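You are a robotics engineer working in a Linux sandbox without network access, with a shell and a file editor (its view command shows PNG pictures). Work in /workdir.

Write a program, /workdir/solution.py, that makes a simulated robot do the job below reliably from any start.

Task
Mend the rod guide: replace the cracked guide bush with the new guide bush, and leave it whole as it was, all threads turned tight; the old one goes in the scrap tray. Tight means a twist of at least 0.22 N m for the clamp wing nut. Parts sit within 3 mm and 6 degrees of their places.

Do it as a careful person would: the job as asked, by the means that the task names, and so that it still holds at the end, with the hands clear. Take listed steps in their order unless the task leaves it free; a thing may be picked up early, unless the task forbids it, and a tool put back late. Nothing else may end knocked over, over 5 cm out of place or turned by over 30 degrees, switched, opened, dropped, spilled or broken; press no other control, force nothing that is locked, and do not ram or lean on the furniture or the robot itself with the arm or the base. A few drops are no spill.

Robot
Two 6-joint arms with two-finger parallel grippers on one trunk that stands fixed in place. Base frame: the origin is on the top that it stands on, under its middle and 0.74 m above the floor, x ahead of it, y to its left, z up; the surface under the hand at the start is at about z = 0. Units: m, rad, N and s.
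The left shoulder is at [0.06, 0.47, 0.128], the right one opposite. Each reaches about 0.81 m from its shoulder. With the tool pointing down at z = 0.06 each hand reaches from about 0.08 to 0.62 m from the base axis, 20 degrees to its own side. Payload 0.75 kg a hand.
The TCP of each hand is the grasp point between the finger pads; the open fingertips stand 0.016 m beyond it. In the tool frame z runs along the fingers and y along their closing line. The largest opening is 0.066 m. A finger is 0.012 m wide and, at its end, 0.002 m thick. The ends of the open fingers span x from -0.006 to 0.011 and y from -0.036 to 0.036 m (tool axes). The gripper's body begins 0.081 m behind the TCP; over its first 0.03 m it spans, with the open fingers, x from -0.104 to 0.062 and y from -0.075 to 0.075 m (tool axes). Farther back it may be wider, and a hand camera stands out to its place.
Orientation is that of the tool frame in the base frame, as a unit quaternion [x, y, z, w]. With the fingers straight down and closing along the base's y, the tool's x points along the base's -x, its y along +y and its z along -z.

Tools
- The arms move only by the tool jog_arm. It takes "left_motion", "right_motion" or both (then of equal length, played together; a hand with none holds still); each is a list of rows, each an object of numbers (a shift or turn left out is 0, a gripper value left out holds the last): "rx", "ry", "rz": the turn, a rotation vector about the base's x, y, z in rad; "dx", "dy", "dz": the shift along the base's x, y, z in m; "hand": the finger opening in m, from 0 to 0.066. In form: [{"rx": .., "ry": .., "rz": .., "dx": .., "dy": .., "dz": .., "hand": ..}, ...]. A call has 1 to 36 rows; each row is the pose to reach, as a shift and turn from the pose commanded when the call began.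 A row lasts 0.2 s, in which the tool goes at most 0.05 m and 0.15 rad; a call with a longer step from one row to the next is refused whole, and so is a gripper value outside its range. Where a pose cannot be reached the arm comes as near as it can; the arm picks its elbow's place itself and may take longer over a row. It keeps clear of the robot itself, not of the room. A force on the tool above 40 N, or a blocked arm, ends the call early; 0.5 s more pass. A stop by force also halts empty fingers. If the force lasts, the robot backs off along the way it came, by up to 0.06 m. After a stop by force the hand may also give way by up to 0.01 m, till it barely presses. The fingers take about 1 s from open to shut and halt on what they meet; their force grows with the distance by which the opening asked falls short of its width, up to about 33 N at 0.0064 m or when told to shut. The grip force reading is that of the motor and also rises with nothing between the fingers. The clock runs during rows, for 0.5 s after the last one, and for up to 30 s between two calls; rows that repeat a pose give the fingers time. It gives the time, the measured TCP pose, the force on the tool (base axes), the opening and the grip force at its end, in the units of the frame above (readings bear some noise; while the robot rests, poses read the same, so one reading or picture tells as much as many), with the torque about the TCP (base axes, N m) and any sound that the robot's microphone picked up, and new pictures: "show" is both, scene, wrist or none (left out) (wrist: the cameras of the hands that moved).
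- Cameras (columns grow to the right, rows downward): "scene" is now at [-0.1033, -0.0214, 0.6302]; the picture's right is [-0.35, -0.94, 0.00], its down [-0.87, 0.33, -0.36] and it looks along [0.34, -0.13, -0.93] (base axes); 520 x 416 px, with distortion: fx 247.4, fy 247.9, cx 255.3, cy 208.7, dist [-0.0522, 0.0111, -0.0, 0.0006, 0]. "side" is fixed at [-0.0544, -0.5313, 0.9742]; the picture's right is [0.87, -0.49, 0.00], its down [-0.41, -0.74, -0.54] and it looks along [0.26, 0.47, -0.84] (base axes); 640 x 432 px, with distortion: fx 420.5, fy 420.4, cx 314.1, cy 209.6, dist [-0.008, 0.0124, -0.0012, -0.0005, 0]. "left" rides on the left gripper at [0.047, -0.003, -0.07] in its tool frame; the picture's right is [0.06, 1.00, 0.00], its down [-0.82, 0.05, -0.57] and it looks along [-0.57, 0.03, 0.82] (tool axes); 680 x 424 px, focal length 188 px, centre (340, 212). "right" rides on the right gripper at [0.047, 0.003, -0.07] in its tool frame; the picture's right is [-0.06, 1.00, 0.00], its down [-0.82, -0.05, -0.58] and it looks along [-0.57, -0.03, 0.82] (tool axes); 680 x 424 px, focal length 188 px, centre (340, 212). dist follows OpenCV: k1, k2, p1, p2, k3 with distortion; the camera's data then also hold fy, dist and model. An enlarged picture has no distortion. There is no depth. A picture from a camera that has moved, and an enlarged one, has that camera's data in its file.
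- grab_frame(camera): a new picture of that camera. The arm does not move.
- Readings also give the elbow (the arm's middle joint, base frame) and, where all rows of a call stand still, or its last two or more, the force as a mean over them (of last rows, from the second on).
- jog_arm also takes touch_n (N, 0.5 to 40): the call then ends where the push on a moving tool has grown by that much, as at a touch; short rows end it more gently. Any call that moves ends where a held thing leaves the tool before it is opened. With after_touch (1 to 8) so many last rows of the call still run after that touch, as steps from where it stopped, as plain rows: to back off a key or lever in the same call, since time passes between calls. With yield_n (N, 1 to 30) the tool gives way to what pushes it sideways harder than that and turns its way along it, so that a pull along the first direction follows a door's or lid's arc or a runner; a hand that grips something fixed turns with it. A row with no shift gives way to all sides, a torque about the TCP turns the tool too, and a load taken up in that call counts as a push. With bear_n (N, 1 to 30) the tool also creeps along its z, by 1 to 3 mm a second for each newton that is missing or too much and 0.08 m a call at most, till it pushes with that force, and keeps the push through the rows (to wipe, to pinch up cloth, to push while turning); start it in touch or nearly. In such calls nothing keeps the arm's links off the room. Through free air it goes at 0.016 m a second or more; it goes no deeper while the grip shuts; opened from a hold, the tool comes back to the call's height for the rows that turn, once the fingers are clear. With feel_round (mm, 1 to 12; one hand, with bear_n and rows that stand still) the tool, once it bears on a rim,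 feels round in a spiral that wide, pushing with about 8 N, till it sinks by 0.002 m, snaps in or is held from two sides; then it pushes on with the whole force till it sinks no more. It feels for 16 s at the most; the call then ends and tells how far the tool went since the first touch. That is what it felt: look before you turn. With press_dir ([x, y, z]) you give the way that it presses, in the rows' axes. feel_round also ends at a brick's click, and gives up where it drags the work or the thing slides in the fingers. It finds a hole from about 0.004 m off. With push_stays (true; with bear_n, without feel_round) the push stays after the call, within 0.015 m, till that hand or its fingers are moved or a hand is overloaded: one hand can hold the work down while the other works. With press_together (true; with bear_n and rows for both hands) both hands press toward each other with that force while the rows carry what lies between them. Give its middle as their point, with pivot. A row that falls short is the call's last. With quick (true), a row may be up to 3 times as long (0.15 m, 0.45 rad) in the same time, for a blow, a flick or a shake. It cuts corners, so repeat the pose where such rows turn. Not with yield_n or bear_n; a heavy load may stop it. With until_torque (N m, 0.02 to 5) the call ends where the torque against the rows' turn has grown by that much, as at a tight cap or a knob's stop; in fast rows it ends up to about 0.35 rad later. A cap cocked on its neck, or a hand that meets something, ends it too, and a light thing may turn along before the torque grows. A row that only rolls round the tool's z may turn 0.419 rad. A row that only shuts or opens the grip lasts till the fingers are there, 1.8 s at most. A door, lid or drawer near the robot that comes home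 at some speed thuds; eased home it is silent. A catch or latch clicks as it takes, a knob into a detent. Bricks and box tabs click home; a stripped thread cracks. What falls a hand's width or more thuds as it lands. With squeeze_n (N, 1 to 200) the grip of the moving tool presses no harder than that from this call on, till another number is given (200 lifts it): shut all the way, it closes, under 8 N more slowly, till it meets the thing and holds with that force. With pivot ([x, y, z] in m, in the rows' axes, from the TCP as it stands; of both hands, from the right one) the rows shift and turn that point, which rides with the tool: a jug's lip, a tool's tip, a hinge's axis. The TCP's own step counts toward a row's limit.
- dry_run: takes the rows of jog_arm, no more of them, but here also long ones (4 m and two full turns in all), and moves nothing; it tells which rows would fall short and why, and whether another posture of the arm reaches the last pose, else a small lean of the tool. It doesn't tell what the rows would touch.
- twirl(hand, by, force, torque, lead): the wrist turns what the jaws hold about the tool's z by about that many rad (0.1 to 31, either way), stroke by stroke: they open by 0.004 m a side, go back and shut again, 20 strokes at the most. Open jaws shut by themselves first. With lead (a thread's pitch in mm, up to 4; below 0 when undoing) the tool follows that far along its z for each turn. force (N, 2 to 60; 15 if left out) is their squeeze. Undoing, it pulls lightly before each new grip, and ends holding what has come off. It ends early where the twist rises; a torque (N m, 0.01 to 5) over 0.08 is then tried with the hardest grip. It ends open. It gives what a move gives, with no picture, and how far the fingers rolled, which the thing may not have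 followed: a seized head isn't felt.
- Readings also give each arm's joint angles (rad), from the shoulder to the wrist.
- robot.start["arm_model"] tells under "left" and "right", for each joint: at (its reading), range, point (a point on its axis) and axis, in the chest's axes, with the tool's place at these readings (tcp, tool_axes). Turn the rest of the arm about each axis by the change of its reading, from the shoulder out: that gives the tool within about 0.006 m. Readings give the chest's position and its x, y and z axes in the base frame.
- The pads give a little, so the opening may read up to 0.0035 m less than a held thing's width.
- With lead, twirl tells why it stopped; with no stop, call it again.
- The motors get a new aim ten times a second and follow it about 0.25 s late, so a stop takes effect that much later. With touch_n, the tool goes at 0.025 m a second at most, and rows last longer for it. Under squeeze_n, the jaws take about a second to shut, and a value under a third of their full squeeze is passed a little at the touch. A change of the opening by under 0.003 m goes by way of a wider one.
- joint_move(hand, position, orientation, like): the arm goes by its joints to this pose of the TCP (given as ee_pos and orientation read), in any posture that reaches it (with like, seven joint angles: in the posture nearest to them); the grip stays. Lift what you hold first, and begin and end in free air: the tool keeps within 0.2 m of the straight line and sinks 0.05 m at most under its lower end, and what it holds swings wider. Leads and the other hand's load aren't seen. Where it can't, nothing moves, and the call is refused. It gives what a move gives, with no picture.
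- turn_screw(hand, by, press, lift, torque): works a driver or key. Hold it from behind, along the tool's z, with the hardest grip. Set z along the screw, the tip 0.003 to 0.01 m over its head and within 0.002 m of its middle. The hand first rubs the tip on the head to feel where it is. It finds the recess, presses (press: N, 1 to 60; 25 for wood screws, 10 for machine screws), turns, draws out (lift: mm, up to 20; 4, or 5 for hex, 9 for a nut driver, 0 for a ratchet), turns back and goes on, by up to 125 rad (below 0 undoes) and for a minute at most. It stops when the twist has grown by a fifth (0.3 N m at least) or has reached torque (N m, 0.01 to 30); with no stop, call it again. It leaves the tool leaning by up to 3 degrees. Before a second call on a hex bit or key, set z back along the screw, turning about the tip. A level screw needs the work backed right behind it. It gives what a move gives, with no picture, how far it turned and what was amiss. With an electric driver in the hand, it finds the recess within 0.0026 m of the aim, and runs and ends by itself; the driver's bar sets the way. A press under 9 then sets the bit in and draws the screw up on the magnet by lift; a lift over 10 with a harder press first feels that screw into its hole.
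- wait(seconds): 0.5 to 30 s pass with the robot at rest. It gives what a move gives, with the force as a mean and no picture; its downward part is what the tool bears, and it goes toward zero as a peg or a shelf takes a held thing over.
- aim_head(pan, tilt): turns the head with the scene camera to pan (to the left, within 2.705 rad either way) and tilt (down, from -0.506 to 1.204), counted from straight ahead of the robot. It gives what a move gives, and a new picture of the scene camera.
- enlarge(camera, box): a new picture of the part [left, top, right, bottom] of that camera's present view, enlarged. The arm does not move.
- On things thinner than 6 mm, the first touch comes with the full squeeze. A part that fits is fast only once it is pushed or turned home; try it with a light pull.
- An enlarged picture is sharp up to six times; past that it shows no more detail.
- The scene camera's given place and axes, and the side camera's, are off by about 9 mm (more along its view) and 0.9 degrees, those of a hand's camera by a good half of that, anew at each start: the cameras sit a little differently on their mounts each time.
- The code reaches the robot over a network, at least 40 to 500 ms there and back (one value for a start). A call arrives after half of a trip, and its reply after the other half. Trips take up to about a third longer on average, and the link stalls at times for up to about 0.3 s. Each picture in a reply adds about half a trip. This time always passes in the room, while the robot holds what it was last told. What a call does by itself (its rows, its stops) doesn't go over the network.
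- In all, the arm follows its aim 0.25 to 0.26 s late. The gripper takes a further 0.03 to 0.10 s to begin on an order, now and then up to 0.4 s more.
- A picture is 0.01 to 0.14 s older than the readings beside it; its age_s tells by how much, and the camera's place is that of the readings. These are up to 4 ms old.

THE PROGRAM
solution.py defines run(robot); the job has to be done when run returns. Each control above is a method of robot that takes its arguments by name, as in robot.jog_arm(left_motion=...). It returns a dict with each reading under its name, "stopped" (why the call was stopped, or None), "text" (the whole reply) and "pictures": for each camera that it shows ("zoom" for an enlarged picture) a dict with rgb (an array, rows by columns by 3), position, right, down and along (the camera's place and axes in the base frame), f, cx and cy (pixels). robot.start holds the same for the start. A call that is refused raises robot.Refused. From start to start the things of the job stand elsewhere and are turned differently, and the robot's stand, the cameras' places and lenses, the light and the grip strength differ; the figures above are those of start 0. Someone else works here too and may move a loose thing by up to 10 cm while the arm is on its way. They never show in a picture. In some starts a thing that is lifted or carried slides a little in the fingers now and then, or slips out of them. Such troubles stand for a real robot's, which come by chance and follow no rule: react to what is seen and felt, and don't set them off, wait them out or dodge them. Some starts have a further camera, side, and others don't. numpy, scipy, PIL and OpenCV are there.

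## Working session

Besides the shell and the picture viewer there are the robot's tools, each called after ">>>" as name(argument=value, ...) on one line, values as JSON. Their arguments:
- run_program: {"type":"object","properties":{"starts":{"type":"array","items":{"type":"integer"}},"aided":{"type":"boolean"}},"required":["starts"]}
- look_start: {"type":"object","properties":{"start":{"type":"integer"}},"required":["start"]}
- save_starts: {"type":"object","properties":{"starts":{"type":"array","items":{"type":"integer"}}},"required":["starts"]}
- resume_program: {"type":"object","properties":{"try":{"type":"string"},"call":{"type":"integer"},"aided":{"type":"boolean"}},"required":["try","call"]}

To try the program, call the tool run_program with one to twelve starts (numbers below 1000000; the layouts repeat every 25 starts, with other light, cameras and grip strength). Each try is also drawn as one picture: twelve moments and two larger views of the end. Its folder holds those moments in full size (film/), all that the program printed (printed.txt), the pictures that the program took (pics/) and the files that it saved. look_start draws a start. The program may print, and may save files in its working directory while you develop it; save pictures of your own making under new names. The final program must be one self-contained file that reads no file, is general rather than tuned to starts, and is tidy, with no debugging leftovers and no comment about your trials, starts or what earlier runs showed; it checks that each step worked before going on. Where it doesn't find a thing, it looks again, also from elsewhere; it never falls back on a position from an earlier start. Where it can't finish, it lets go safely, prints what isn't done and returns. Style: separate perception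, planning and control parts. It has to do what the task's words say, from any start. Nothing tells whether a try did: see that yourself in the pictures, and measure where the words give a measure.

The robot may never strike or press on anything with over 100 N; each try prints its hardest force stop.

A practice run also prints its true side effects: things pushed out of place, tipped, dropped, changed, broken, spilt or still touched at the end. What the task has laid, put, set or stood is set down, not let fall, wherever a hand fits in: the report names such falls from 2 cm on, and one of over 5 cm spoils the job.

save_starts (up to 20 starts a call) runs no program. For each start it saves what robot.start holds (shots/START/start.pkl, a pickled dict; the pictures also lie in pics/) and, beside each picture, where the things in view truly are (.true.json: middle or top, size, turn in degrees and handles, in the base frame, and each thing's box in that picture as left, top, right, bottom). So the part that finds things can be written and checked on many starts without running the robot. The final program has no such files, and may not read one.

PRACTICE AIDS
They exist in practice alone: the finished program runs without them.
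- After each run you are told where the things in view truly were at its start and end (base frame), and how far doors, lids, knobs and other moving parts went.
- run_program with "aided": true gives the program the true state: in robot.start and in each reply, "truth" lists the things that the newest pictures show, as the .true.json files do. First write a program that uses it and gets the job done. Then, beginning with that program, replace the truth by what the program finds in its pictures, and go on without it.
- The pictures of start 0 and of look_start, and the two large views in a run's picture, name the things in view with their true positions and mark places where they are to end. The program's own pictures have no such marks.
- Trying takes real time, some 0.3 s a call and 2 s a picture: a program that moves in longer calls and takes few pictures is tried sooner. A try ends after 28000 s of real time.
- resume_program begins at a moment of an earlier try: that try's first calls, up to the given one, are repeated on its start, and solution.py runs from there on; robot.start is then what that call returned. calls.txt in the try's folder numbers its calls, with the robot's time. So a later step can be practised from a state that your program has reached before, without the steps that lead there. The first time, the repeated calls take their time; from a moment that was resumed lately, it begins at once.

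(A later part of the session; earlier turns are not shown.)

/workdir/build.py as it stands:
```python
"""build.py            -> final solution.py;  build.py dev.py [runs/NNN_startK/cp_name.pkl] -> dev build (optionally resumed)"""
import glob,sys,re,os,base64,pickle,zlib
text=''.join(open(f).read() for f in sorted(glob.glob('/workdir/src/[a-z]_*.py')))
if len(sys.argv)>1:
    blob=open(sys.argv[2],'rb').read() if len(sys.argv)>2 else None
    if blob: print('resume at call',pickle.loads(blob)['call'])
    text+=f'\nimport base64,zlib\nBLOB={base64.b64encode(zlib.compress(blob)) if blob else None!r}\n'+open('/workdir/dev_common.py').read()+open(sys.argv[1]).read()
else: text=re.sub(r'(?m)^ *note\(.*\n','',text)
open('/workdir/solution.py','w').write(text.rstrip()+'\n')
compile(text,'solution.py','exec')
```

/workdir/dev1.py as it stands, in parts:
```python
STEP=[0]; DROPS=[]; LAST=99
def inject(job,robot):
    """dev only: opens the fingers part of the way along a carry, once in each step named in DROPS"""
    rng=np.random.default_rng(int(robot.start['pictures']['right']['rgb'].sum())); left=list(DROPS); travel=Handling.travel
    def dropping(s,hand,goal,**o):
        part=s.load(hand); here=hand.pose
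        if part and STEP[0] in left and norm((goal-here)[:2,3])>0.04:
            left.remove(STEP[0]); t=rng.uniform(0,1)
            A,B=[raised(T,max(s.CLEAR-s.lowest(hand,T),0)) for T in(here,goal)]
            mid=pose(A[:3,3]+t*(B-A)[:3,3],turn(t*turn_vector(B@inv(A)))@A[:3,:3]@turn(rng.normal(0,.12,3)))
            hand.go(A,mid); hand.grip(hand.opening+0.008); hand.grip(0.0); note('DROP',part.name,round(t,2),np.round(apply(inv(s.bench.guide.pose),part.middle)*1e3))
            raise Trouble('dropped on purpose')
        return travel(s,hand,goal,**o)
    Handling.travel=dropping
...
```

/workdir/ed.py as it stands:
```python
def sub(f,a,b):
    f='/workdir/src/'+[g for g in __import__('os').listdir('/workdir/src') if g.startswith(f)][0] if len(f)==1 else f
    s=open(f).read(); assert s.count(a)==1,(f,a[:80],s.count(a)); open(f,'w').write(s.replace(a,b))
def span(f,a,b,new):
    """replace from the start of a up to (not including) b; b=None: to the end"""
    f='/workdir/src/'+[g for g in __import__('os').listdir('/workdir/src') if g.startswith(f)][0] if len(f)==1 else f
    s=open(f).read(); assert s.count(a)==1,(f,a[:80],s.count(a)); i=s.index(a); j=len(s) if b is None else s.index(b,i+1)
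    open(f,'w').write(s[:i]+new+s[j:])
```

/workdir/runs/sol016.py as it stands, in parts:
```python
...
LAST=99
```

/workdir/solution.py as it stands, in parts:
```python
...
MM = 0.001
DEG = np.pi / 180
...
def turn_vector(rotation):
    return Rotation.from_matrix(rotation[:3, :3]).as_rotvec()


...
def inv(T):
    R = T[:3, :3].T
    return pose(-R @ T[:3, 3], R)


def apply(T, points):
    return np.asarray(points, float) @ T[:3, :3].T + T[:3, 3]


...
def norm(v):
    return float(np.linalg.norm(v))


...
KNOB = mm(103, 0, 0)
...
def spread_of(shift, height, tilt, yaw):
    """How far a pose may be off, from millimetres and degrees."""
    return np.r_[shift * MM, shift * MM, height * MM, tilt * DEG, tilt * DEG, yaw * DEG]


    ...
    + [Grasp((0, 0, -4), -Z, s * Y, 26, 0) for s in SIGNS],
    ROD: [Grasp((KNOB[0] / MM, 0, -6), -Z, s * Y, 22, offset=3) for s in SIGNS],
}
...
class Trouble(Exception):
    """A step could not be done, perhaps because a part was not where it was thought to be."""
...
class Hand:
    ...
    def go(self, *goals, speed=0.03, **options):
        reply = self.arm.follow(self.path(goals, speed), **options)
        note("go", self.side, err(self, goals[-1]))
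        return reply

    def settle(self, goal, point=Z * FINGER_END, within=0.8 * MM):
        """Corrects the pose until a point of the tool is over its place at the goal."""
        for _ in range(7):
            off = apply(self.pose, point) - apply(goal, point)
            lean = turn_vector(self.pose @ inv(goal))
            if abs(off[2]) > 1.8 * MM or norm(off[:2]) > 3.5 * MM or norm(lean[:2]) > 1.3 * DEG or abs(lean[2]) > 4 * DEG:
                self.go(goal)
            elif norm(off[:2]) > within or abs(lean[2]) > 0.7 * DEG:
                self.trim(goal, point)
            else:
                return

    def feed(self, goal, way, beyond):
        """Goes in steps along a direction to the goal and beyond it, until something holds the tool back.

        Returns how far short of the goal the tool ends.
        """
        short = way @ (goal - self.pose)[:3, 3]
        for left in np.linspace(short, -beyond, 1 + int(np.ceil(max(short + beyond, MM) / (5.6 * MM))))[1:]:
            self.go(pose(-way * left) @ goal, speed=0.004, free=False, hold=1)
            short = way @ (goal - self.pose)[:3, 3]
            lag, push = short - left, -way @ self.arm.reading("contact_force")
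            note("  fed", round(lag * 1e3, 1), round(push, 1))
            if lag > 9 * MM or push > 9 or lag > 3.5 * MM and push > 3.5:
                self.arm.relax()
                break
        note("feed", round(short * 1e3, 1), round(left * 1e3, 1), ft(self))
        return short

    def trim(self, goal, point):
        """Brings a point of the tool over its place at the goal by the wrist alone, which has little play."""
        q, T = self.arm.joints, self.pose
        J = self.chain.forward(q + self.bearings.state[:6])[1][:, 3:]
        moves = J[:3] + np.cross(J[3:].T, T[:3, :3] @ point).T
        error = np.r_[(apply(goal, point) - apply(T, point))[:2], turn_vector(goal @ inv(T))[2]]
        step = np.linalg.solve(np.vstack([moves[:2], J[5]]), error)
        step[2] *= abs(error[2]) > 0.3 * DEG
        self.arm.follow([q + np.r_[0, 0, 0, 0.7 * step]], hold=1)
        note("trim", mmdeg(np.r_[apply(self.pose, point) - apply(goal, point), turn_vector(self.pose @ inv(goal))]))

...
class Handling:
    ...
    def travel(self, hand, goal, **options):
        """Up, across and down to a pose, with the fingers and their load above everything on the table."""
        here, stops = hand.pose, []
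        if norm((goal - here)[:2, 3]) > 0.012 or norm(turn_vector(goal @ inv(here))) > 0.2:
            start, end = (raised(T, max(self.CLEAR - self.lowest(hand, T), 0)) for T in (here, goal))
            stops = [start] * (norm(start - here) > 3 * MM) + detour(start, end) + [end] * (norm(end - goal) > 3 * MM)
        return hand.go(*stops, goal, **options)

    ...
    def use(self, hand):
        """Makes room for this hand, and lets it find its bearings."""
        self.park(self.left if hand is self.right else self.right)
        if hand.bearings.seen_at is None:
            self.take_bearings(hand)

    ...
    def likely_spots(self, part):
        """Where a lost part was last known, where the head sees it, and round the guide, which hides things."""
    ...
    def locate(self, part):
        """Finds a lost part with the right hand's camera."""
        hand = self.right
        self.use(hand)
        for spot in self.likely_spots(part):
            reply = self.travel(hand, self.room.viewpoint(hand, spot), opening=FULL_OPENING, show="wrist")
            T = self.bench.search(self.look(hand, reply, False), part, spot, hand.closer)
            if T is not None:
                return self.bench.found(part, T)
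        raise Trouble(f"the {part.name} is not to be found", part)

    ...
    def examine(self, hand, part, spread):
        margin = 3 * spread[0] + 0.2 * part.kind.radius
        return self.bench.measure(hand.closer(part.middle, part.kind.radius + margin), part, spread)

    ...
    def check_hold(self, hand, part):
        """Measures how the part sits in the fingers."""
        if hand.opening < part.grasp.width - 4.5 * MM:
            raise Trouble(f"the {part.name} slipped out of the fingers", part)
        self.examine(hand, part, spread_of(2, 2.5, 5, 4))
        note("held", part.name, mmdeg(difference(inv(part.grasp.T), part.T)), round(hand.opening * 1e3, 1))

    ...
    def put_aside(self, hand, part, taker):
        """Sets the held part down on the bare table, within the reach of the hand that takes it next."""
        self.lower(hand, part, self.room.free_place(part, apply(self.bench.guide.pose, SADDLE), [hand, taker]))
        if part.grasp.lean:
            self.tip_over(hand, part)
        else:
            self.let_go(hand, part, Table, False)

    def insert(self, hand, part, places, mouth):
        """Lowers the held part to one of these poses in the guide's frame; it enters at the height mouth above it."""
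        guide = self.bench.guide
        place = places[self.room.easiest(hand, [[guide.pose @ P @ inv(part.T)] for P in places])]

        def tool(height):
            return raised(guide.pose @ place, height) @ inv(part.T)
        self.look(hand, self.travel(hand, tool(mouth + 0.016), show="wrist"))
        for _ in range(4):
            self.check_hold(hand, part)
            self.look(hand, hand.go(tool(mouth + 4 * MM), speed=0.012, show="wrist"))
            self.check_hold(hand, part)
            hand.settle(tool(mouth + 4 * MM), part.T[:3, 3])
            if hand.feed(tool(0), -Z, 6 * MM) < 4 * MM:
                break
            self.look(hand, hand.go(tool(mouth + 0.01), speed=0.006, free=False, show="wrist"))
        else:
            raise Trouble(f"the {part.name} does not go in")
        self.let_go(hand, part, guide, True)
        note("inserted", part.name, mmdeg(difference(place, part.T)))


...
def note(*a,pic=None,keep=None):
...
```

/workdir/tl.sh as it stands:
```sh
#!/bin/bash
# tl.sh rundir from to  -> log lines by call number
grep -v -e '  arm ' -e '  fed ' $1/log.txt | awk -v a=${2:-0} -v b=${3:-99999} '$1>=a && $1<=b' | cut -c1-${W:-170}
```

```bash
cd /workdir && ls -l --time-style=full-iso runs/018_start2/{cp_6.pkl,cp_11.pkl,solution.py,film.png} | cut -c24-; W=190 ./tl.sh runs/018_start2 183 999 | grep -B22 -A28 TROUBLE
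```

```text
t  272579 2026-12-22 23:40:48.409633272 +0000 runs/018_start2/cp_11.pkl
t  272578 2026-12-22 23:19:33.955795560 +0000 runs/018_start2/cp_6.pkl
t 1338205 1970-01-01 00:00:00.000000000 +0000 runs/018_start2/film.png
t  181900 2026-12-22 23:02:42.362447061 +0000 runs/018_start2/solution.py
357 turn -0.22 ([-2.3, -4.8, -0.4], [0.09, -0.12, 0.11], 0.0168, 33.3)
358 turn -0.22 ([-1.5, -1.7, -0.4], [0.04, -0.07, 0.08], 0.0168, 32.9)
359 turn -0.22 ([-2.0, -3.6, -0.4], [0.06, -0.13, 0.15], 0.0168, 33.3)
360 turn -0.21 ([-1.0, -5.4, 0.8], [0.02, 0.06, 0.22], 0.0166, 33.1)
361 turn -0.18 ([-0.5, -2.8, -0.2], [-0.03, 0.02, 0.25], 0.0167, 32.5)
362 turn -0.17 ([0.4, 0.7, 0.9], [0.07, -0.15, 0.27], 0.0164, 33.2)
363 turn -0.16 ([0.7, -0.3, 1.4], [-0.04, 0.02, 0.37], 0.017, 32.7)
364 turn -0.11 ([0.7, 0.5, 1.7], [-0.33, 0.01, 0.37], 0.017, 32.6)
365 turn -0.11 ([-1.2, -5.8, 0.3], [0.02, -0.06, 0.5], 0.017, 33.0)
366 turn -0.05 ([-0.6, -0.4, 0.5], [-0.21, 0.09, 0.62], 0.017, 32.5)
369 go right [-0.58 -1.85 1.29 0.01 0.06 -0.03]
369 sight 0.87 140 [0.39 0.33 1.28 -0.13 -0.18 0.23]
370 measure wing nut 0.9 286 [0.16 0.65 -0.88 0.24 -0.37 29.2]
370 nut at [-0.26 -0.61 58.07 -0.55 -0.29 -159.95]
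370 truth [('new guide', -40, 0, 42, -180, 8), ('shift rod', 17, 1, 42, 0, 0), ('bush clam', -40, 0, 51, 0, 0), ('clamp win', -40, -42, 71, -160, 0), ('clamp win', -1, 119, 12, 12, 0), ('cra
370 ===== 10 screw the second wing nut tight 813.6
370 grasps [0 inf inf inf inf inf inf inf inf inf inf inf 1.04 1.06]
370 grasps [inf inf inf inf inf inf inf inf inf inf inf inf inf inf]
370 grasps [0 inf inf inf inf inf inf inf inf inf inf inf 1.04 1.06]
371 go right [0.86 -0.22 -0.55 0.11 -0.01 0.14]
371 sight 0.7 73 [-0.26 -0.3 -0.85 1.2 -0.43 0.48]
372 measure wing nut 0.06 16 [15.27 -15.46 0.84 -0.44 -5.23 -14.39]
372 TROUBLE the wing nut is not where it was
375 go right [-0.27 1.4 -1.54 0.03 0.21 0.07]
376 go right [-0.13 0.25 -1.06 -0.18 0.13 0.08]
376 sight 0.9 160 [-0.44 0.01 -0.73 0.1 0 0.08]
377 go right [-0.42 0.61 1.48 0.23 -0.34 0.18]
377 sight 0.8 166 [0.04 -1.26 -1.03 -0.17 0.19 0.05]
378 search wing nut 0.84 188 [253.87 -175.3 -0.32 0.04 -0.7 51.7]
378 grasps [0 inf inf inf inf inf inf inf inf inf inf inf 1.05 1.04]
378 grasps [inf inf inf inf inf inf inf inf inf inf inf inf inf inf]
378 grasps [0 inf inf inf inf inf inf inf inf inf inf inf 1.05 1.04]
379 go right [0.23 0.15 -0.27 -0.08 0.09 -0.08]
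379 sight 0.76 124 [-0.41 -0.71 -0.47 0.18 0 0.01]
380 measure wing nut 0.88 317 [-0.29 -0.19 -0.18 -0.43 -0.11 0.45]
381 go right [1 -0.27 -0.39 0.03 0.17 -0.37]
382 sight 0.62 84 [0.65 -0.33 -0.15 -0.15 -0.03 -0.16]
383 measure wing nut 0.73 357 [0.96 -0.09 0.26 -0.04 -0.33 -0.19]
384 trim [-0.76 0.19 -0.57 0.22 0.5 -0.39]
385 seize wing nut True ([-0.4, -0.9, -0.5], [0.11, -0.01, 0.05], 0.0168, 32.9)
386 go right [0.16 1.07 0.54 0.23 -0 -0.21]
387 go right [0.12 0.53 1.51 0.31 -0.13 0.02]
387 feed -1.5 -0.0 ([-0.5, -1.1, -0.5], [0.02, -0.1, 0.01], 0.0168, 33.0)
388 measure wing nut 0.84 337 [-1.06 0.26 -0.46 0.21 0.99 0.17]
388 held wing nut [-1.21 0.07 0.07 0.49 1.11 0.43] 16.8
389 go right [0.55 -1.63 1.34 0.01 -0.07 -0.29]
389 sight 0.82 107 [-0.03 0.62 -0.32 0.23 0.75 -0.56]
390 measure wing nut 0.86 350 [-0.15 -0.01 -0.18 -0.06 0.34 -0.18]
390 held wing nut [-1.37 0.06 -0.1 0.43 1.45 0.25] 16.8
391 go right [-0.36 -1.07 0.06 -0.01 0.07 0.04]
391 sight 0.79 97 [0.41 -0.05 -0.26 -0.71 0.15 -0.09]
```

```bash
cd /workdir && cat > tmp/e4.py <<'EOF'
from ed import *
span('l','        for _ in range(7):\n            off =','    def feed(','''        gain = 0.7
        for _ in range(7):
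            before = apply(self.pose, point)
            off, lean = before - apply(goal, point), turn_vector(self.pose @ inv(goal))
            far = abs(off[2]) > 1.8 * MM or norm(off[:2]) > 3.5 * MM
            if far or norm(lean[:2]) > 1.3 * DEG or abs(lean[2]) > 4 * DEG:
                self.go(goal)
            elif norm(off[:2]) > within or abs(lean[2]) > 0.7 * DEG:
                self.trim(goal, point, gain)
                gain = gain + 0.4 if norm(apply(self.pose, point) - before) < 0.25 * MM else 0.7
            else:
                return

''')
sub('l','def trim(self, goal, point):','def trim(self, goal, point, gain):')
sub('l','0.7 * step]]','gain * step]]') if False else sub('l','np.r_[0, 0, 0, 0.7 * step]','np.r_[0, 0, 0, gain * step]')
sub('i','(KNOB[0] / MM, 0, -6)','(KNOB[0] / MM, 0, -5)')
span('m','        """Finds a lost part with the right hand','            reply = self.travel(hand, self.room.viewpoint','''        """Finds a lost part with the hands' cameras."""
        for spot in self.likely_spots(part):
            hand = self.left if spot[1] > 0.08 else self.right
            self.use(hand)
''')
sub('m','''        self.examine(hand, part, spread_of(2, 2.5, 5, 4))
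''','''        if not self.examine(hand, part, spread_of(2, 2.5, 5, 4)):
            self.examine(hand, part, spread_of(4, 5, 14, 10))
''')
sub('m','''            raise Trouble(f"the {part.name} does not go in")
''','''            self.put_aside(hand, part, hand)
            raise Trouble(f"the {part.name} does not go in")
''')
f='/workdir/dev1.py'
sub(f,'STEP=[0]; DROPS=[]; LAST=99','STEP=[0]; DROPS=3; LAST=99')
sub(f,'left=list(DROPS);','left=list(rng.choice([1,2,3,5,6,8,9,10],DROPS,replace=False)); note("drops in",left);')
EOF
PYTHONPATH=. python3 tmp/e4.py && python3 build.py && python3 chk.py && python3 build.py dev1.py && cp solution.py runs/sol019.py && mkdir -p tmp/src_019 && cp src/* tmp/src_019/
```

```text
unknown names []
unknown attrs ['Refused']
unused []
long lines [(374, 125), (665, 122), (1114, 126), (1118, 122), (1748, 123), (1944, 122)]
1966 lines
```

>>> run_program(starts=[50,51,52,53,54,55,56,57,58,59,60,61], aided=true)

```text
start 50: the program ran to its end; ended at 546 s after 256 calls; force stops 0; side effects: guide bush is still touched; picture: runs/019_start50/film.png
truly, at the start (base frame, m): rod guide middle [0.198, -0.034, 0.038], turned -55.0 degrees; new guide bush middle [0.216, 0.152, 0.027], turned 9.0 degrees; shift rod middle [0.208, -0.048, 0.042], turned -55.0 degrees; bush clamp middle [0.176, -0.001, 0.051], turned -55.0 degrees; clamp wing nut middle [0.141, -0.026, 0.071], turned -55.0 degrees; clamp wing nut middle [0.21, 0.023, 0.071], turned -55.0 degrees; cracked guide bush middle [0.176, -0.001, 0.042], turned -55.0 degrees; scrap tray top [0.11, -0.29, 0.004], turned -127.0 degrees; folded work t-shirt middle [0.387, -0.594, 0.029], turned -89.0 degrees; folded work t-shirt middle [0.404, -0.589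, 0.009], turned -91.0 degrees; rod guide leaflet middle [0.492, -0.126, 0.133], turned -77.0 degrees; first cream parts board middle [0.131, 0.247, 0.013], turned -91.0 degrees; scrap tray middle [0.11, -0.29, 0.015], turned -127.0 degrees
truly, at the end (base frame, m): rod guide middle [0.198, -0.034, 0.038], turned -55.0 degrees; new guide bush middle [0.167, 0.086, 0.027], turned -145.0 degrees; shift rod middle [0.25, -0.109, 0.04], turned -55.0 degrees; bush clamp middle [0.044, -0.142, 0.009], turned 0.0 degrees; clamp wing nut middle [0.101, -0.106, 0.012], turned -91.0 degrees; clamp wing nut middle [0.135, -0.153, 0.012], turned -90.0 degrees; cracked guide bush middle [0.104, -0.283, 0.021], turned -37.0 degrees; scrap tray top [0.11, -0.29, 0.004], turned -127.0 degrees; first cream parts board middle [0.131, 0.247, 0.013], turned -91.0 degrees; blue work t-shirt middle [0.404, 0.557, 0.048], its own corners (two of the hem, then the upper outer ends) [[0.42, 0.581, 0.071], [0.314, 0.531, 0.005], [0.39, 0.574, 0.005], [0.468, 0.439, 0.005]], the middle of its top edge [0.419, 0.511, 0.01], 13% lying open; wash basket middle [0.398, 0.55, 0.02], turned -90.0 degrees; scrap tray middle [0.11, -0.29, 0.015], turned -127.0 degrees; rod guide leaflet middle [0.492, -0.126, 0.133], turned -77.0 degrees
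gave up: 6 a pose is out of reach
While standing clear: a pose is out of reach.
While standing clear: a pose is out of reach.
While standing clear: a pose is out of reach.

start 51: the program ran to its end; ended at 841 s after 369 calls; force stops 0; side effects: none; picture: runs/019_start51/film.png
truly, at the start (base frame, m): rod guide middle [0.155, -0.042, 0.038], turned -71.0 degrees; new guide bush middle [0.195, 0.177, 0.027], turned -17.0 degrees; shift rod middle [0.16, -0.057, 0.042], turned -71.0 degrees; bush clamp middle [0.142, -0.004, 0.051], turned -71.0 degrees; clamp wing nut middle [0.102, -0.018, 0.071], turned -71.0 degrees; clamp wing nut middle [0.181, 0.01, 0.071], turned -71.0 degrees; cracked guide bush middle [0.142, -0.004, 0.042], turned -71.0 degrees; scrap tray top [0.232, -0.299, 0.004], turned -55.0 degrees; blue work t-shirt middle [0.404, 0.557, 0.048], its own corners (two of the hem, then the upper outer ends) [[0.42, 0.581, 0.071], [0.314, 0.531, 0.005], [0.39, 0.574, 0.005], [0.468, 0.439, 0.005]], the middle of its top edge [0.419, 0.511, 0.01], 13% lying open; wash basket middle [0.398, 0.55, 0.02], turned -90.0 degrees; scrap tray middle [0.232, -0.299, 0.015], turned -55.0 degrees; rod guide leaflet middle [0.514, -0.11, 0.133], turned -87.0 degrees; first cream parts board middle [0.195, 0.223, 0.013], turned -96.0 degrees; folded work t-shirt middle [0.387, -0.594, 0.029], turned -89.0 degrees; folded work t-shirt middle [0.404, -0.589, 0.009], turned -91.0 degrees
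truly, at the end (base frame, m): rod guide middle [0.155, -0.042, 0.038], turned -71.0 degrees; new guide bush middle [0.235, -0.302, 0.021], turned -54.0 degrees; shift rod middle [0.186, -0.128, 0.04], turned -71.0 degrees; bush clamp middle [0.051, -0.148, 0.009], turned -180.0 degrees; clamp wing nut middle [0.278, -0.029, 0.012], turned 61.0 degrees; clamp wing nut middle [0.241, 0.011, 0.008], turned -68.0 degrees; cracked guide bush middle [0.142, -0.004, 0.042], turned -70.0 degrees; scrap tray top [0.232, -0.299, 0.004], turned -55.0 degrees; scrap tray middle [0.232, -0.299, 0.015], turned -55.0 degrees; first cream parts board middle [0.195, 0.223, 0.013], turned -96.0 degrees; blue work t-shirt middle [0.404, 0.557, 0.048], its own corners (two of the hem, then the upper outer ends) [[0.42, 0.581, 0.071], [0.314, 0.531, 0.005], [0.39, 0.574, 0.005], [0.468, 0.439, 0.005]], the middle of its top edge [0.419, 0.511, 0.01], 13% lying open; wash basket middle [0.398, 0.55, 0.02], turned -90.0 degrees; folded work t-shirt middle [0.387, -0.594, 0.029], turned -89.0 degrees; folded work t-shirt middle [0.404, -0.589, 0.009], turned -91.0 degrees; rod guide leaflet middle [0.514, -0.11, 0.133], turned -87.0 degrees
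gave up: 6 the right arm was stopped (out of reach)

start 52: the program ran to its end; ended at 536 s after 248 calls; force stops 0; side effects: none; picture: runs/019_start52/film.png
truly, at the start (base frame, m): rod guide middle [0.219, -0.058, 0.038], turned -132.0 degrees; new guide bush middle [-0.023, 0.135, 0.017], turned -34.0 degrees; shift rod middle [0.208, -0.07, 0.042], turned -132.0 degrees; bush clamp middle [0.246, -0.028, 0.051], turned -132.0 degrees; clamp wing nut middle [0.214, 0.0, 0.071], turned -132.0 degrees; clamp wing nut middle [0.277, -0.057, 0.071], turned -132.0 degrees; cracked guide bush middle [0.246, -0.028, 0.042], turned -132.0 degrees; scrap tray top [0.113, -0.266, 0.004], turned -99.0 degrees; blue work t-shirt middle [0.404, 0.557, 0.048], its own corners (two of the hem, then the upper outer ends) [[0.42, 0.581, 0.071], [0.314, 0.531, 0.005], [0.39, 0.574, 0.005], [0.468, 0.44, 0.005]], the middle of its top edge [0.419, 0.512, 0.01], 13% lying open; wash basket middle [0.398, 0.55, 0.02], turned -90.0 degrees; folded work t-shirt middle [0.387, -0.594, 0.029], turned -89.0 degrees; folded work t-shirt middle [0.404, -0.589, 0.009], turned -91.0 degrees; scrap tray middle [0.113, -0.266, 0.015], turned -99.0 degrees; first cream parts board middle [0.18, 0.249, 0.013], turned -93.0 degrees; rod guide leaflet middle [0.525, 0.006, 0.133], turned -105.0 degrees
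truly, at the end (base frame, m): rod guide middle [0.219, -0.058, 0.038], turned -132.0 degrees; new guide bush middle [0.317, 0.06, 0.017], turned 31.0 degrees; shift rod middle [0.157, -0.126, 0.04], turned -133.0 degrees; bush clamp middle [0.264, -0.197, 0.009], turned 151.0 degrees; clamp wing nut middle [0.161, 0.056, 0.012], turned -89.0 degrees; clamp wing nut middle [0.319, -0.125, 0.012], turned 61.0 degrees; cracked guide bush middle [0.119, -0.266, 0.021], turned 171.0 degrees; scrap tray top [0.114, -0.266, 0.004], turned -99.0 degrees; first cream parts board middle [0.18, 0.249, 0.013], turned -93.0 degrees; scrap tray middle [0.114, -0.266, 0.015], turned -99.0 degrees; blue work t-shirt middle [0.404, 0.557, 0.048], its own corners (two of the hem, then the upper outer ends) [[0.42, 0.581, 0.071], [0.314, 0.531, 0.005], [0.39, 0.574, 0.005], [0.468, 0.44, 0.005]], the middle of its top edge [0.419, 0.512, 0.01], 13% lying open; wash basket middle [0.398, 0.55, 0.02], turned -90.0 degrees; folded work t-shirt middle [0.387, -0.594, 0.029], turned -89.0 degrees; folded work t-shirt middle [0.404, -0.589, 0.009], turned -91.0 degrees
gave up: 6 the left arm was stopped (out of reach)

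start 53: the program ran to its end; ended at 400 s after 151 calls; force stops 4, the hardest at 40 N; side effects: guide is still touched; picture: runs/019_start53/film.png
truly, at the start (base frame, m): rod guide middle [0.235, -0.029, 0.038], turned -104.0 degrees; new guide bush middle [0.224, 0.143, 0.027], turned 4.0 degrees; shift rod middle [0.231, -0.045, 0.042], turned -104.0 degrees; bush clamp middle [0.244, 0.01, 0.051], turned -104.0 degrees; clamp wing nut middle [0.204, 0.02, 0.071], turned -104.0 degrees; clamp wing nut middle [0.285, 0.0, 0.071], turned -104.0 degrees; cracked guide bush middle [0.244, 0.01, 0.042], turned -104.0 degrees; scrap tray top [0.06, -0.289, 0.004], turned -108.0 degrees; folded work t-shirt middle [0.387, -0.594, 0.029], turned -89.0 degrees; folded work t-shirt middle [0.404, -0.589, 0.009], turned -91.0 degrees; rod guide leaflet middle [0.502, -0.104, 0.133], turned -93.0 degrees; first cream parts board middle [0.226, 0.238, 0.013], turned -81.0 degrees; scrap tray middle [0.06, -0.289, 0.015], turned -108.0 degrees
truly, at the end (base frame, m): rod guide middle [0.234, -0.029, 0.038], turned -103.0 degrees; new guide bush middle [0.224, 0.143, 0.027], turned 4.0 degrees; shift rod middle [0.23, -0.045, 0.042], turned -103.0 degrees; bush clamp middle [0.243, 0.01, 0.051], turned -103.0 degrees; clamp wing nut middle [0.262, -0.194, 0.008], turned -1.0 degrees; clamp wing nut middle [0.284, 0.0, 0.071], turned -103.0 degrees; cracked guide bush middle [0.243, 0.01, 0.042], turned -103.0 degrees; scrap tray top [0.06, -0.289, 0.004], turned -108.0 degrees; first cream parts board middle [0.226, 0.238, 0.013], turned -81.0 degrees; rod guide leaflet middle [0.502, -0.104, 0.133], turned -93.0 degrees; blue work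 t-shirt middle [0.404, 0.557, 0.048], its own corners (two of the hem, then the upper outer ends) [[0.42, 0.581, 0.071], [0.314, 0.531, 0.005], [0.39, 0.574, 0.005], [0.468, 0.439, 0.005]], the middle of its top edge [0.419, 0.511, 0.01], 13% lying open; scrap tray middle [0.06, -0.289, 0.015], turned -108.0 degrees; wash basket middle [0.398, 0.55, 0.02], turned -90.0 degrees
gave up: 1 the wing nut is not where it was
While standing clear: the robot refused a call (row 1 steps farther than a row can; nothing moved).
While standing clear: the robot refused a call (row 1 steps farther than a row can; nothing moved).

start 54: the program ran to its end; ended at 1367 s after 558 calls; force stops 0; side effects: none; picture: runs/019_start54/film.png
truly, at the start (base frame, m): rod guide middle [0.196, -0.039, 0.038], turned -63.0 degrees; new guide bush middle [0.121, 0.196, 0.027], turned -158.0 degrees; shift rod middle [0.204, -0.054, 0.042], turned -63.0 degrees; bush clamp middle [0.178, -0.003, 0.051], turned -63.0 degrees; clamp wing nut middle [0.141, -0.023, 0.071], turned -63.0 degrees; clamp wing nut middle [0.215, 0.016, 0.071], turned -63.0 degrees; cracked guide bush middle [0.178, -0.003, 0.042], turned -63.0 degrees; scrap tray top [0.185, -0.285, 0.004], turned -121.0 degrees; blue work t-shirt middle [0.404, 0.557, 0.048], its own corners (two of the hem, then the upper outer ends) [[0.42, 0.581, 0.071], [0.314, 0.531, 0.005], [0.39, 0.574, 0.005], [0.468, 0.44, 0.005]], the middle of its top edge [0.419, 0.512, 0.01], 13% lying open; wash basket middle [0.398, 0.55, 0.02], turned -90.0 degrees; folded work t-shirt middle [0.387, -0.594, 0.029], turned -89.0 degrees; folded work t-shirt middle [0.404, -0.589, 0.009], turned -91.0 degrees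; scrap tray middle [0.185, -0.285, 0.015], turned -121.0 degrees; rod guide leaflet middle [0.48, -0.008, 0.133], turned -104.0 degrees; first cream parts board middle [0.089, 0.235, 0.013], turned -94.0 degrees
truly, at the end (base frame, m): rod guide middle [0.196, -0.039, 0.038], turned -63.0 degrees; new guide bush middle [0.178, -0.003, 0.042], turned 117.0 degrees; shift rod middle [0.205, -0.054, 0.042], turned -63.0 degrees; bush clamp middle [0.178, -0.003, 0.051], turned 117.0 degrees; clamp wing nut middle [0.085, -0.043, 0.008], turned 131.0 degrees; clamp wing nut middle [0.306, 0.016, 0.012], turned -119.0 degrees; cracked guide bush middle [0.191, -0.286, 0.021], turned -31.0 degrees; scrap tray top [0.186, -0.284, 0.004], turned -121.0 degrees; scrap tray middle [0.186, -0.284, 0.015], turned -121.0 degrees; first cream parts board middle [0.089, 0.235, 0.013], turned -94.0 degrees; blue work t-shirt middle [0.404, 0.557, 0.048], its own corners (two of the hem, then the upper outer ends) [[0.42, 0.581, 0.071], [0.314, 0.531, 0.005], [0.39, 0.574, 0.005], [0.468, 0.44, 0.005]], the middle of its top edge [0.419, 0.512, 0.01], 13% lying open; wash basket middle [0.398, 0.55, 0.02], turned -90.0 degrees; folded work t-shirt middle [0.387, -0.594, 0.029], turned -89.0 degrees; folded work t-shirt middle [0.404, -0.589, 0.009], turned -91.0 degrees; rod guide leaflet middle [0.48, -0.008, 0.133], turned -104.0 degrees
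gave up: 9 the right arm was stopped (out of reach)

start 55: the program ran to its end; ended at 559 s after 258 calls; force stops 0; side effects: none; picture: runs/019_start55/film.png
truly, at the start (base frame, m): rod guide middle [0.301, -0.084, 0.038], turned -88.0 degrees; new guide bush middle [0.23, 0.082, 0.017], turned 34.0 degrees; shift rod middle [0.302, -0.101, 0.042], turned -88.0 degrees; bush clamp middle [0.3, -0.044, 0.051], turned -88.0 degrees; clamp wing nut middle [0.258, -0.046, 0.071], turned -88.0 degrees; clamp wing nut middle [0.342, -0.043, 0.071], turned -88.0 degrees; cracked guide bush middle [0.3, -0.044, 0.042], turned -88.0 degrees; scrap tray top [0.121, -0.147, 0.004], turned -117.0 degrees; rod guide leaflet middle [0.494, -0.028, 0.133], turned -89.0 degrees; folded work t-shirt middle [0.387, -0.544, 0.029], turned -89.0 degrees; folded work t-shirt middle [0.404, -0.539, 0.009], turned -91.0 degrees; scrap tray middle [0.121, -0.147, 0.015], turned -117.0 degrees; first cream parts board middle [0.095, 0.284, 0.013], turned -92.0 degrees
truly, at the end (base frame, m): rod guide middle [0.301, -0.084, 0.038], turned -88.0 degrees; new guide bush middle [0.23, 0.082, 0.017], turned 34.0 degrees; shift rod middle [0.304, -0.177, 0.04], turned -88.0 degrees; bush clamp middle [0.136, 0.058, 0.009], turned -60.0 degrees; clamp wing nut middle [0.18, -0.04, 0.012], turned 59.0 degrees; clamp wing nut middle [0.164, 0.002, 0.008], turned 174.0 degrees; cracked guide bush middle [0.121, -0.148, 0.021], turned -25.0 degrees; scrap tray top [0.121, -0.147, 0.004], turned -117.0 degrees; first cream parts board middle [0.095, 0.284, 0.013], turned -92.0 degrees; scrap tray middle [0.121, -0.147, 0.015], turned -117.0 degrees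; folded work t-shirt middle [0.387, -0.544, 0.029], turned -89.0 degrees; folded work t-shirt middle [0.404, -0.539, 0.009], turned -91.0 degrees; blue work t-shirt middle [0.404, 0.607, 0.048], its own corners (two of the hem, then the upper outer ends) [[0.42, 0.631, 0.071], [0.314, 0.581, 0.005], [0.39, 0.624, 0.005], [0.468, 0.49, 0.005]], the middle of its top edge [0.419, 0.562, 0.01], 13% lying open; wash basket middle [0.398, 0.6, 0.02], turned -90.0 degrees; rod guide leaflet middle [0.494, -0.028, 0.133], turned -89.0 degrees
gave up: 6 a pose is out of reach

start 56: the program ran to its end; ended at 1220 s after 637 calls; force stops 0; side effects: none; picture: runs/019_start56/film.png
truly, at the start (base frame, m): rod guide middle [0.197, -0.031, 0.038], turned -122.0 degrees; new guide bush middle [0.243, 0.125, 0.022], turned -17.0 degrees; shift rod middle [0.189, -0.045, 0.042], turned -122.0 degrees; bush clamp middle [0.218, 0.003, 0.051], turned -122.0 degrees; clamp wing nut middle [0.183, 0.025, 0.071], turned -122.0 degrees; clamp wing nut middle [0.254, -0.019, 0.071], turned -122.0 degrees; cracked guide bush middle [0.218, 0.003, 0.042], turned -122.0 degrees; scrap tray top [0.151, -0.292, 0.004], turned -84.0 degrees; rod guide leaflet middle [0.441, 0.031, 0.133], turned -96.0 degrees; scrap tray middle [0.151, -0.292, 0.015], turned -84.0 degrees; first cream parts board middle [0.126, 0.241, 0.013], turned -92.0 degrees
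truly, at the end (base frame, m): rod guide middle [0.197, -0.031, 0.038], turned -122.0 degrees; new guide bush middle [0.218, 0.004, 0.042], turned 58.0 degrees; shift rod middle [0.188, -0.044, 0.042], turned -122.0 degrees; bush clamp middle [0.218, 0.004, 0.051], turned -122.0 degrees; clamp wing nut middle [0.183, 0.025, 0.071], turned 8.0 degrees; clamp wing nut middle [0.254, -0.019, 0.071], turned -149.0 degrees; cracked guide bush middle [0.154, -0.295, 0.021], turned -174.0 degrees; scrap tray top [0.151, -0.292, 0.004], turned -84.0 degrees; scrap tray middle [0.151, -0.292, 0.015], turned -84.0 degrees; first cream parts board middle [0.126, 0.241, 0.013], turned -92.0 degrees; blue work t-shirt middle [0.404, 0.557, 0.048], its own corners (two of the hem, then the upper outer ends) [[0.42, 0.581, 0.071], [0.314, 0.531, 0.005], [0.39, 0.574, 0.005], [0.468, 0.439, 0.005]], the middle of its top edge [0.419, 0.511, 0.01], 13% lying open; folded work t-shirt middle [0.387, -0.594, 0.029], turned -89.0 degrees; wash basket middle [0.398, 0.55, 0.02], turned -90.0 degrees; folded work t-shirt middle [0.404, -0.589, 0.009], turned -91.0 degrees; rod guide leaflet middle [0.441, 0.031, 0.133], turned -96.0 degrees
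done

start 57: the program ran to its end; ended at 996 s after 432 calls; force stops 0; side effects: guide bush is still touched; picture: runs/019_start57/film.png
truly, at the start (base frame, m): rod guide middle [0.262, -0.039, 0.038], turned -88.0 degrees; new guide bush middle [0.15, -0.028, 0.017], turned -28.0 degrees; shift rod middle [0.262, -0.055, 0.042], turned -88.0 degrees; bush clamp middle [0.261, 0.001, 0.051], turned -88.0 degrees; clamp wing nut middle [0.219, 0.0, 0.071], turned -88.0 degrees; clamp wing nut middle [0.303, 0.003, 0.071], turned -88.0 degrees; cracked guide bush middle [0.261, 0.001, 0.042], turned -88.0 degrees; scrap tray top [0.065, -0.215, 0.004], turned -123.0 degrees; rod guide leaflet middle [0.479, -0.132, 0.133], turned -89.0 degrees; first cream parts board middle [0.181, 0.23, 0.013], turned -77.0 degrees; folded work t-shirt middle [0.387, -0.594, 0.029], turned -89.0 degrees; folded work t-shirt middle [0.404, -0.589, 0.009], turned -91.0 degrees; scrap tray middle [0.065, -0.215, 0.015], turned -123.0 degrees
truly, at the end (base frame, m): rod guide middle [0.262, -0.039, 0.038], turned -88.0 degrees; new guide bush middle [0.055, -0.022, 0.018], turned -119.0 degrees; shift rod middle [0.264, -0.128, 0.04], turned -88.0 degrees; bush clamp middle [0.207, -0.226, 0.009], turned 0.0 degrees; clamp wing nut middle [0.141, 0.041, 0.012], turned 90.0 degrees; clamp wing nut middle [0.136, -0.088, 0.012], turned -84.0 degrees; cracked guide bush middle [0.068, -0.215, 0.021], turned -33.0 degrees; scrap tray top [0.065, -0.215, 0.004], turned -123.0 degrees; first cream parts board middle [0.181, 0.23, 0.013], turned -77.0 degrees; scrap tray middle [0.065, -0.215, 0.015], turned -123.0 degrees; blue work t-shirt middle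 [0.404, 0.557, 0.048], its own corners (two of the hem, then the upper outer ends) [[0.42, 0.581, 0.071], [0.314, 0.531, 0.005], [0.39, 0.574, 0.005], [0.468, 0.44, 0.005]], the middle of its top edge [0.419, 0.512, 0.01], 13% lying open; wash basket middle [0.398, 0.55, 0.02], turned -90.0 degrees; rod guide leaflet middle [0.479, -0.132, 0.133], turned -89.0 degrees; folded work t-shirt middle [0.387, -0.594, 0.029], turned -89.0 degrees; folded work t-shirt middle [0.404, -0.589, 0.009], turned -91.0 degrees
gave up: 6 the right arm was stopped (out of reach)

start 58: the program ran to its end; ended at 846 s after 355 calls; force stops 0; side effects: none; picture: runs/019_start58/film.png
truly, at the start (base frame, m): rod guide middle [0.246, -0.053, 0.038], turned -53.0 degrees; new guide bush middle [0.229, 0.127, 0.024], turned -94.0 degrees; shift rod middle [0.256, -0.067, 0.042], turned -53.0 degrees; bush clamp middle [0.222, -0.022, 0.051], turned -53.0 degrees; clamp wing nut middle [0.189, -0.047, 0.071], turned -53.0 degrees; clamp wing nut middle [0.255, 0.004, 0.071], turned -53.0 degrees; cracked guide bush middle [0.222, -0.022, 0.042], turned -53.0 degrees; scrap tray top [0.147, -0.289, 0.004], turned -51.0 degrees; rod guide leaflet middle [0.521, 0.043, 0.133], turned -90.0 degrees; first cream parts board middle [0.152, 0.238, 0.013], turned -87.0 degrees; scrap tray middle [0.147, -0.289, 0.015], turned -51.0 degrees; folded work t-shirt middle [0.387, -0.594, 0.029], turned -89.0 degrees
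truly, at the end (base frame, m): rod guide middle [0.246, -0.054, 0.038], turned -52.0 degrees; new guide bush middle [0.229, 0.127, 0.024], turned -94.0 degrees; shift rod middle [0.301, -0.126, 0.04], turned -52.0 degrees; bush clamp middle [0.129, -0.153, 0.009], turned 120.0 degrees; clamp wing nut middle [0.125, 0.051, 0.012], turned 90.0 degrees; clamp wing nut middle [0.122, -0.089, 0.012], turned 92.0 degrees; cracked guide bush middle [0.148, -0.288, 0.021], turned -51.0 degrees; scrap tray top [0.147, -0.289, 0.004], turned -51.0 degrees; scrap tray middle [0.147, -0.289, 0.015], turned -51.0 degrees; first cream parts board middle [0.152, 0.238, 0.013], turned -87.0 degrees; blue work t-shirt middle [0.404, 0.557, 0.048], its own corners (two of the hem, then the upper outer ends) [[0.42, 0.581, 0.071], [0.314, 0.531, 0.005], [0.39, 0.574, 0.005], [0.468, 0.44, 0.005]], the middle of its top edge [0.419, 0.512, 0.01], 13% lying open; wash basket middle [0.398, 0.55, 0.02], turned -90.0 degrees; folded work t-shirt middle [0.387, -0.594, 0.029], turned -89.0 degrees; folded work t-shirt middle [0.404, -0.589, 0.009], turned -91.0 degrees; rod guide leaflet middle [0.521, 0.043, 0.133], turned -90.0 degrees
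gave up: 6 a pose is out of reach

start 59: the program ran to its end; ended at 2072 s after 872 calls; force stops 0; side effects: none; picture: runs/019_start59/film.png
truly, at the start (base frame, m): rod guide middle [0.197, -0.01, 0.038], turned -134.0 degrees; new guide bush middle [0.227, 0.206, 0.027], turned 28.0 degrees; shift rod middle [0.185, -0.022, 0.042], turned -134.0 degrees; bush clamp middle [0.225, 0.019, 0.051], turned -134.0 degrees; clamp wing nut middle [0.195, 0.048, 0.071], turned -134.0 degrees; clamp wing nut middle [0.255, -0.011, 0.071], turned -134.0 degrees; cracked guide bush middle [0.225, 0.019, 0.042], turned -134.0 degrees; scrap tray top [0.086, -0.23, 0.004], turned -93.0 degrees; rod guide leaflet middle [0.467, 0.096, 0.133], turned -94.0 degrees; first cream parts board middle [0.191, 0.273, 0.013], turned -87.0 degrees; scrap tray middle [0.086, -0.23, 0.015], turned -93.0 degrees; folded work t-shirt middle [0.387, -0.544, 0.029], turned -89.0 degrees
truly, at the end (base frame, m): rod guide middle [0.197, -0.01, 0.038], turned -134.0 degrees; new guide bush middle [0.225, 0.019, 0.042], turned 46.0 degrees; shift rod middle [0.188, -0.019, 0.042], turned -134.0 degrees; bush clamp middle [0.225, 0.019, 0.051], turned -135.0 degrees; clamp wing nut middle [0.195, 0.048, 0.071], turned 9.0 degrees; clamp wing nut middle [0.199, -0.099, 0.017], turned 143.0 degrees; cracked guide bush middle [0.089, -0.232, 0.021], turned 178.0 degrees; scrap tray top [0.086, -0.229, 0.004], turned -93.0 degrees; first cream parts board middle [0.191, 0.273, 0.013], turned -87.0 degrees; scrap tray middle [0.086, -0.229, 0.015], turned -93.0 degrees; folded work t-shirt middle [0.387, -0.544, 0.029], turned -89.0 degrees; folded work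 t-shirt middle [0.404, -0.539, 0.009], turned -91.0 degrees; rod guide leaflet middle [0.467, 0.096, 0.133], turned -94.0 degrees; blue work t-shirt middle [0.404, 0.607, 0.048], its own corners (two of the hem, then the upper outer ends) [[0.42, 0.631, 0.071], [0.314, 0.581, 0.005], [0.39, 0.624, 0.005], [0.468, 0.489, 0.005]], the middle of its top edge [0.419, 0.561, 0.01], 13% lying open; wash basket middle [0.398, 0.6, 0.02], turned -90.0 degrees
gave up: 10 the wing nut is not to be found

start 60: the program ran to its end; ended at 830 s after 383 calls; force stops 0; side effects: guide nut1 is still touched; picture: runs/019_start60/film.png
truly, at the start (base frame, m): rod guide middle [0.219, -0.048, 0.038], turned -85.0 degrees; new guide bush middle [-0.018, 0.125, 0.017], turned -95.0 degrees; shift rod middle [0.22, -0.064, 0.042], turned -85.0 degrees; bush clamp middle [0.215, -0.008, 0.051], turned -85.0 degrees; clamp wing nut middle [0.173, -0.012, 0.071], turned -85.0 degrees; clamp wing nut middle [0.257, -0.004, 0.071], turned -85.0 degrees; cracked guide bush middle [0.215, -0.008, 0.042], turned -85.0 degrees; scrap tray top [0.173, -0.323, 0.004], turned -98.0 degrees; blue work t-shirt middle [0.404, 0.557, 0.048], its own corners (two of the hem, then the upper outer ends) [[0.42, 0.581, 0.071], [0.314, 0.531, 0.005], [0.39, 0.574, 0.005], [0.468, 0.439, 0.005]], the middle of its top edge [0.419, 0.511, 0.01], 13% lying open; wash basket middle [0.398, 0.55, 0.02], turned -90.0 degrees; folded work t-shirt middle [0.387, -0.594, 0.029], turned -89.0 degrees; folded work t-shirt middle [0.404, -0.589, 0.009], turned -91.0 degrees; scrap tray middle [0.173, -0.323, 0.015], turned -98.0 degrees; first cream parts board middle [0.209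, 0.223, 0.013], turned -104.0 degrees; rod guide leaflet middle [0.524, -0.077, 0.133], turned -95.0 degrees
truly, at the end (base frame, m): rod guide middle [0.219, -0.048, 0.038], turned -85.0 degrees; new guide bush middle [0.215, -0.007, 0.042], turned 96.0 degrees; shift rod middle [0.221, -0.064, 0.042], turned -84.0 degrees; bush clamp middle [0.215, -0.007, 0.051], turned -84.0 degrees; clamp wing nut middle [0.342, -0.084, 0.012], turned 61.0 degrees; clamp wing nut middle [0.182, -0.328, 0.183], turned 26.0 degrees; cracked guide bush middle [0.181, -0.321, 0.021], turned 170.0 degrees; scrap tray top [0.178, -0.324, 0.004], turned -100.0 degrees; scrap tray middle [0.178, -0.324, 0.015], turned -100.0 degrees; first cream parts board middle [0.209, 0.223, 0.013], turned -104.0 degrees; blue work t-shirt middle [0.404, 0.557, 0.048], its own corners (two of the hem, then the upper outer ends) [[0.42, 0.581, 0.071], [0.314, 0.531, 0.005], [0.39, 0.574, 0.005], [0.468, 0.439, 0.005]], the middle of its top edge [0.419, 0.511, 0.01], 13% lying open; wash basket middle [0.398, 0.55, 0.02], turned -90.0 degrees; folded work t-shirt middle [0.387, -0.594, 0.029], turned -89.0 degrees; folded work t-shirt middle [0.404, -0.589, 0.009], turned -91.0 degrees; rod guide leaflet middle [0.527, -0.077, 0.133], turned -94.0 degrees
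gave up: 9 the robot refused a call (row 1 steps farther than a row can; nothing moved)
While standing clear: the robot refused a call (row 1 steps farther than a row can; nothing moved).
While standing clear: the right arm was stopped (out of reach).
While standing clear: the right arm was stopped (out of reach).

start 61: the program ran to its end; ended at 677 s after 293 calls; force stops 0; side effects: guide worn was dropped, not set down; picture: runs/019_start61/film.png
truly, at the start (base frame, m): rod guide middle [0.201, -0.129, 0.038], turned -79.0 degrees; new guide bush middle [0.28, 0.041, 0.017], turned -85.0 degrees; shift rod middle [0.204, -0.146, 0.042], turned -79.0 degrees; bush clamp middle [0.194, -0.09, 0.051], turned -79.0 degrees; clamp wing nut middle [0.153, -0.098, 0.071], turned -79.0 degrees; clamp wing nut middle [0.235, -0.082, 0.071], turned -79.0 degrees; cracked guide bush middle [0.194, -0.09, 0.042], turned -79.0 degrees; scrap tray top [0.218, -0.356, 0.004], turned -101.0 degrees; blue work t-shirt middle [0.404, 0.507, 0.048], its own corners (two of the hem, then the upper outer ends) [[0.42, 0.531, 0.071], [0.314, 0.481, 0.005], [0.39, 0.524, 0.005], [0.468, 0.389, 0.005]], the middle of its top edge [0.419, 0.461, 0.01], 13% lying open; wash basket middle [0.398, 0.5, 0.02], turned -90.0 degrees; folded work t-shirt middle [0.387, -0.644, 0.029], turned -89.0 degrees; folded work t-shirt middle [0.404, -0.639, 0.009], turned -91.0 degrees; scrap tray middle [0.218, -0.356, 0.015], turned -101.0 degrees; first cream parts board middle [0.156, 0.206, 0.013], turned -89.0 degrees
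truly, at the end (base frame, m): rod guide middle [0.201, -0.129, 0.038], turned -79.0 degrees; new guide bush middle [0.226, -0.359, 0.021], turned -11.0 degrees; shift rod middle [0.219, -0.218, 0.041], turned -80.0 degrees; bush clamp middle [0.071, -0.131, 0.009], turned 0.0 degrees; clamp wing nut middle [0.175, 0.025, 0.012], turned 90.0 degrees; clamp wing nut middle [0.309, -0.054, 0.012], turned -121.0 degrees; cracked guide bush middle [0.194, -0.091, 0.042], turned -79.0 degrees; scrap tray top [0.218, -0.356, 0.004], turned -101.0 degrees; scrap tray middle [0.218, -0.356, 0.015], turned -101.0 degrees; first cream parts board middle [0.156, 0.206, 0.013], turned -89.0 degrees; blue work t-shirt middle [0.404, 0.507, 0.048], its own corners (two of the hem, then the upper outer ends) [[0.42, 0.531, 0.071], [0.314, 0.481, 0.005], [0.39, 0.524, 0.005], [0.468, 0.389, 0.005]], the middle of its top edge [0.419, 0.461, 0.01], 13% lying open; wash basket middle [0.398, 0.5, 0.02], turned -90.0 degrees; folded work t-shirt middle [0.387, -0.644, 0.029], turned -89.0 degrees; folded work t-shirt middle [0.404, -0.639, 0.009], turned -91.0 degrees
gave up: 6 the new bush is not to be found
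```

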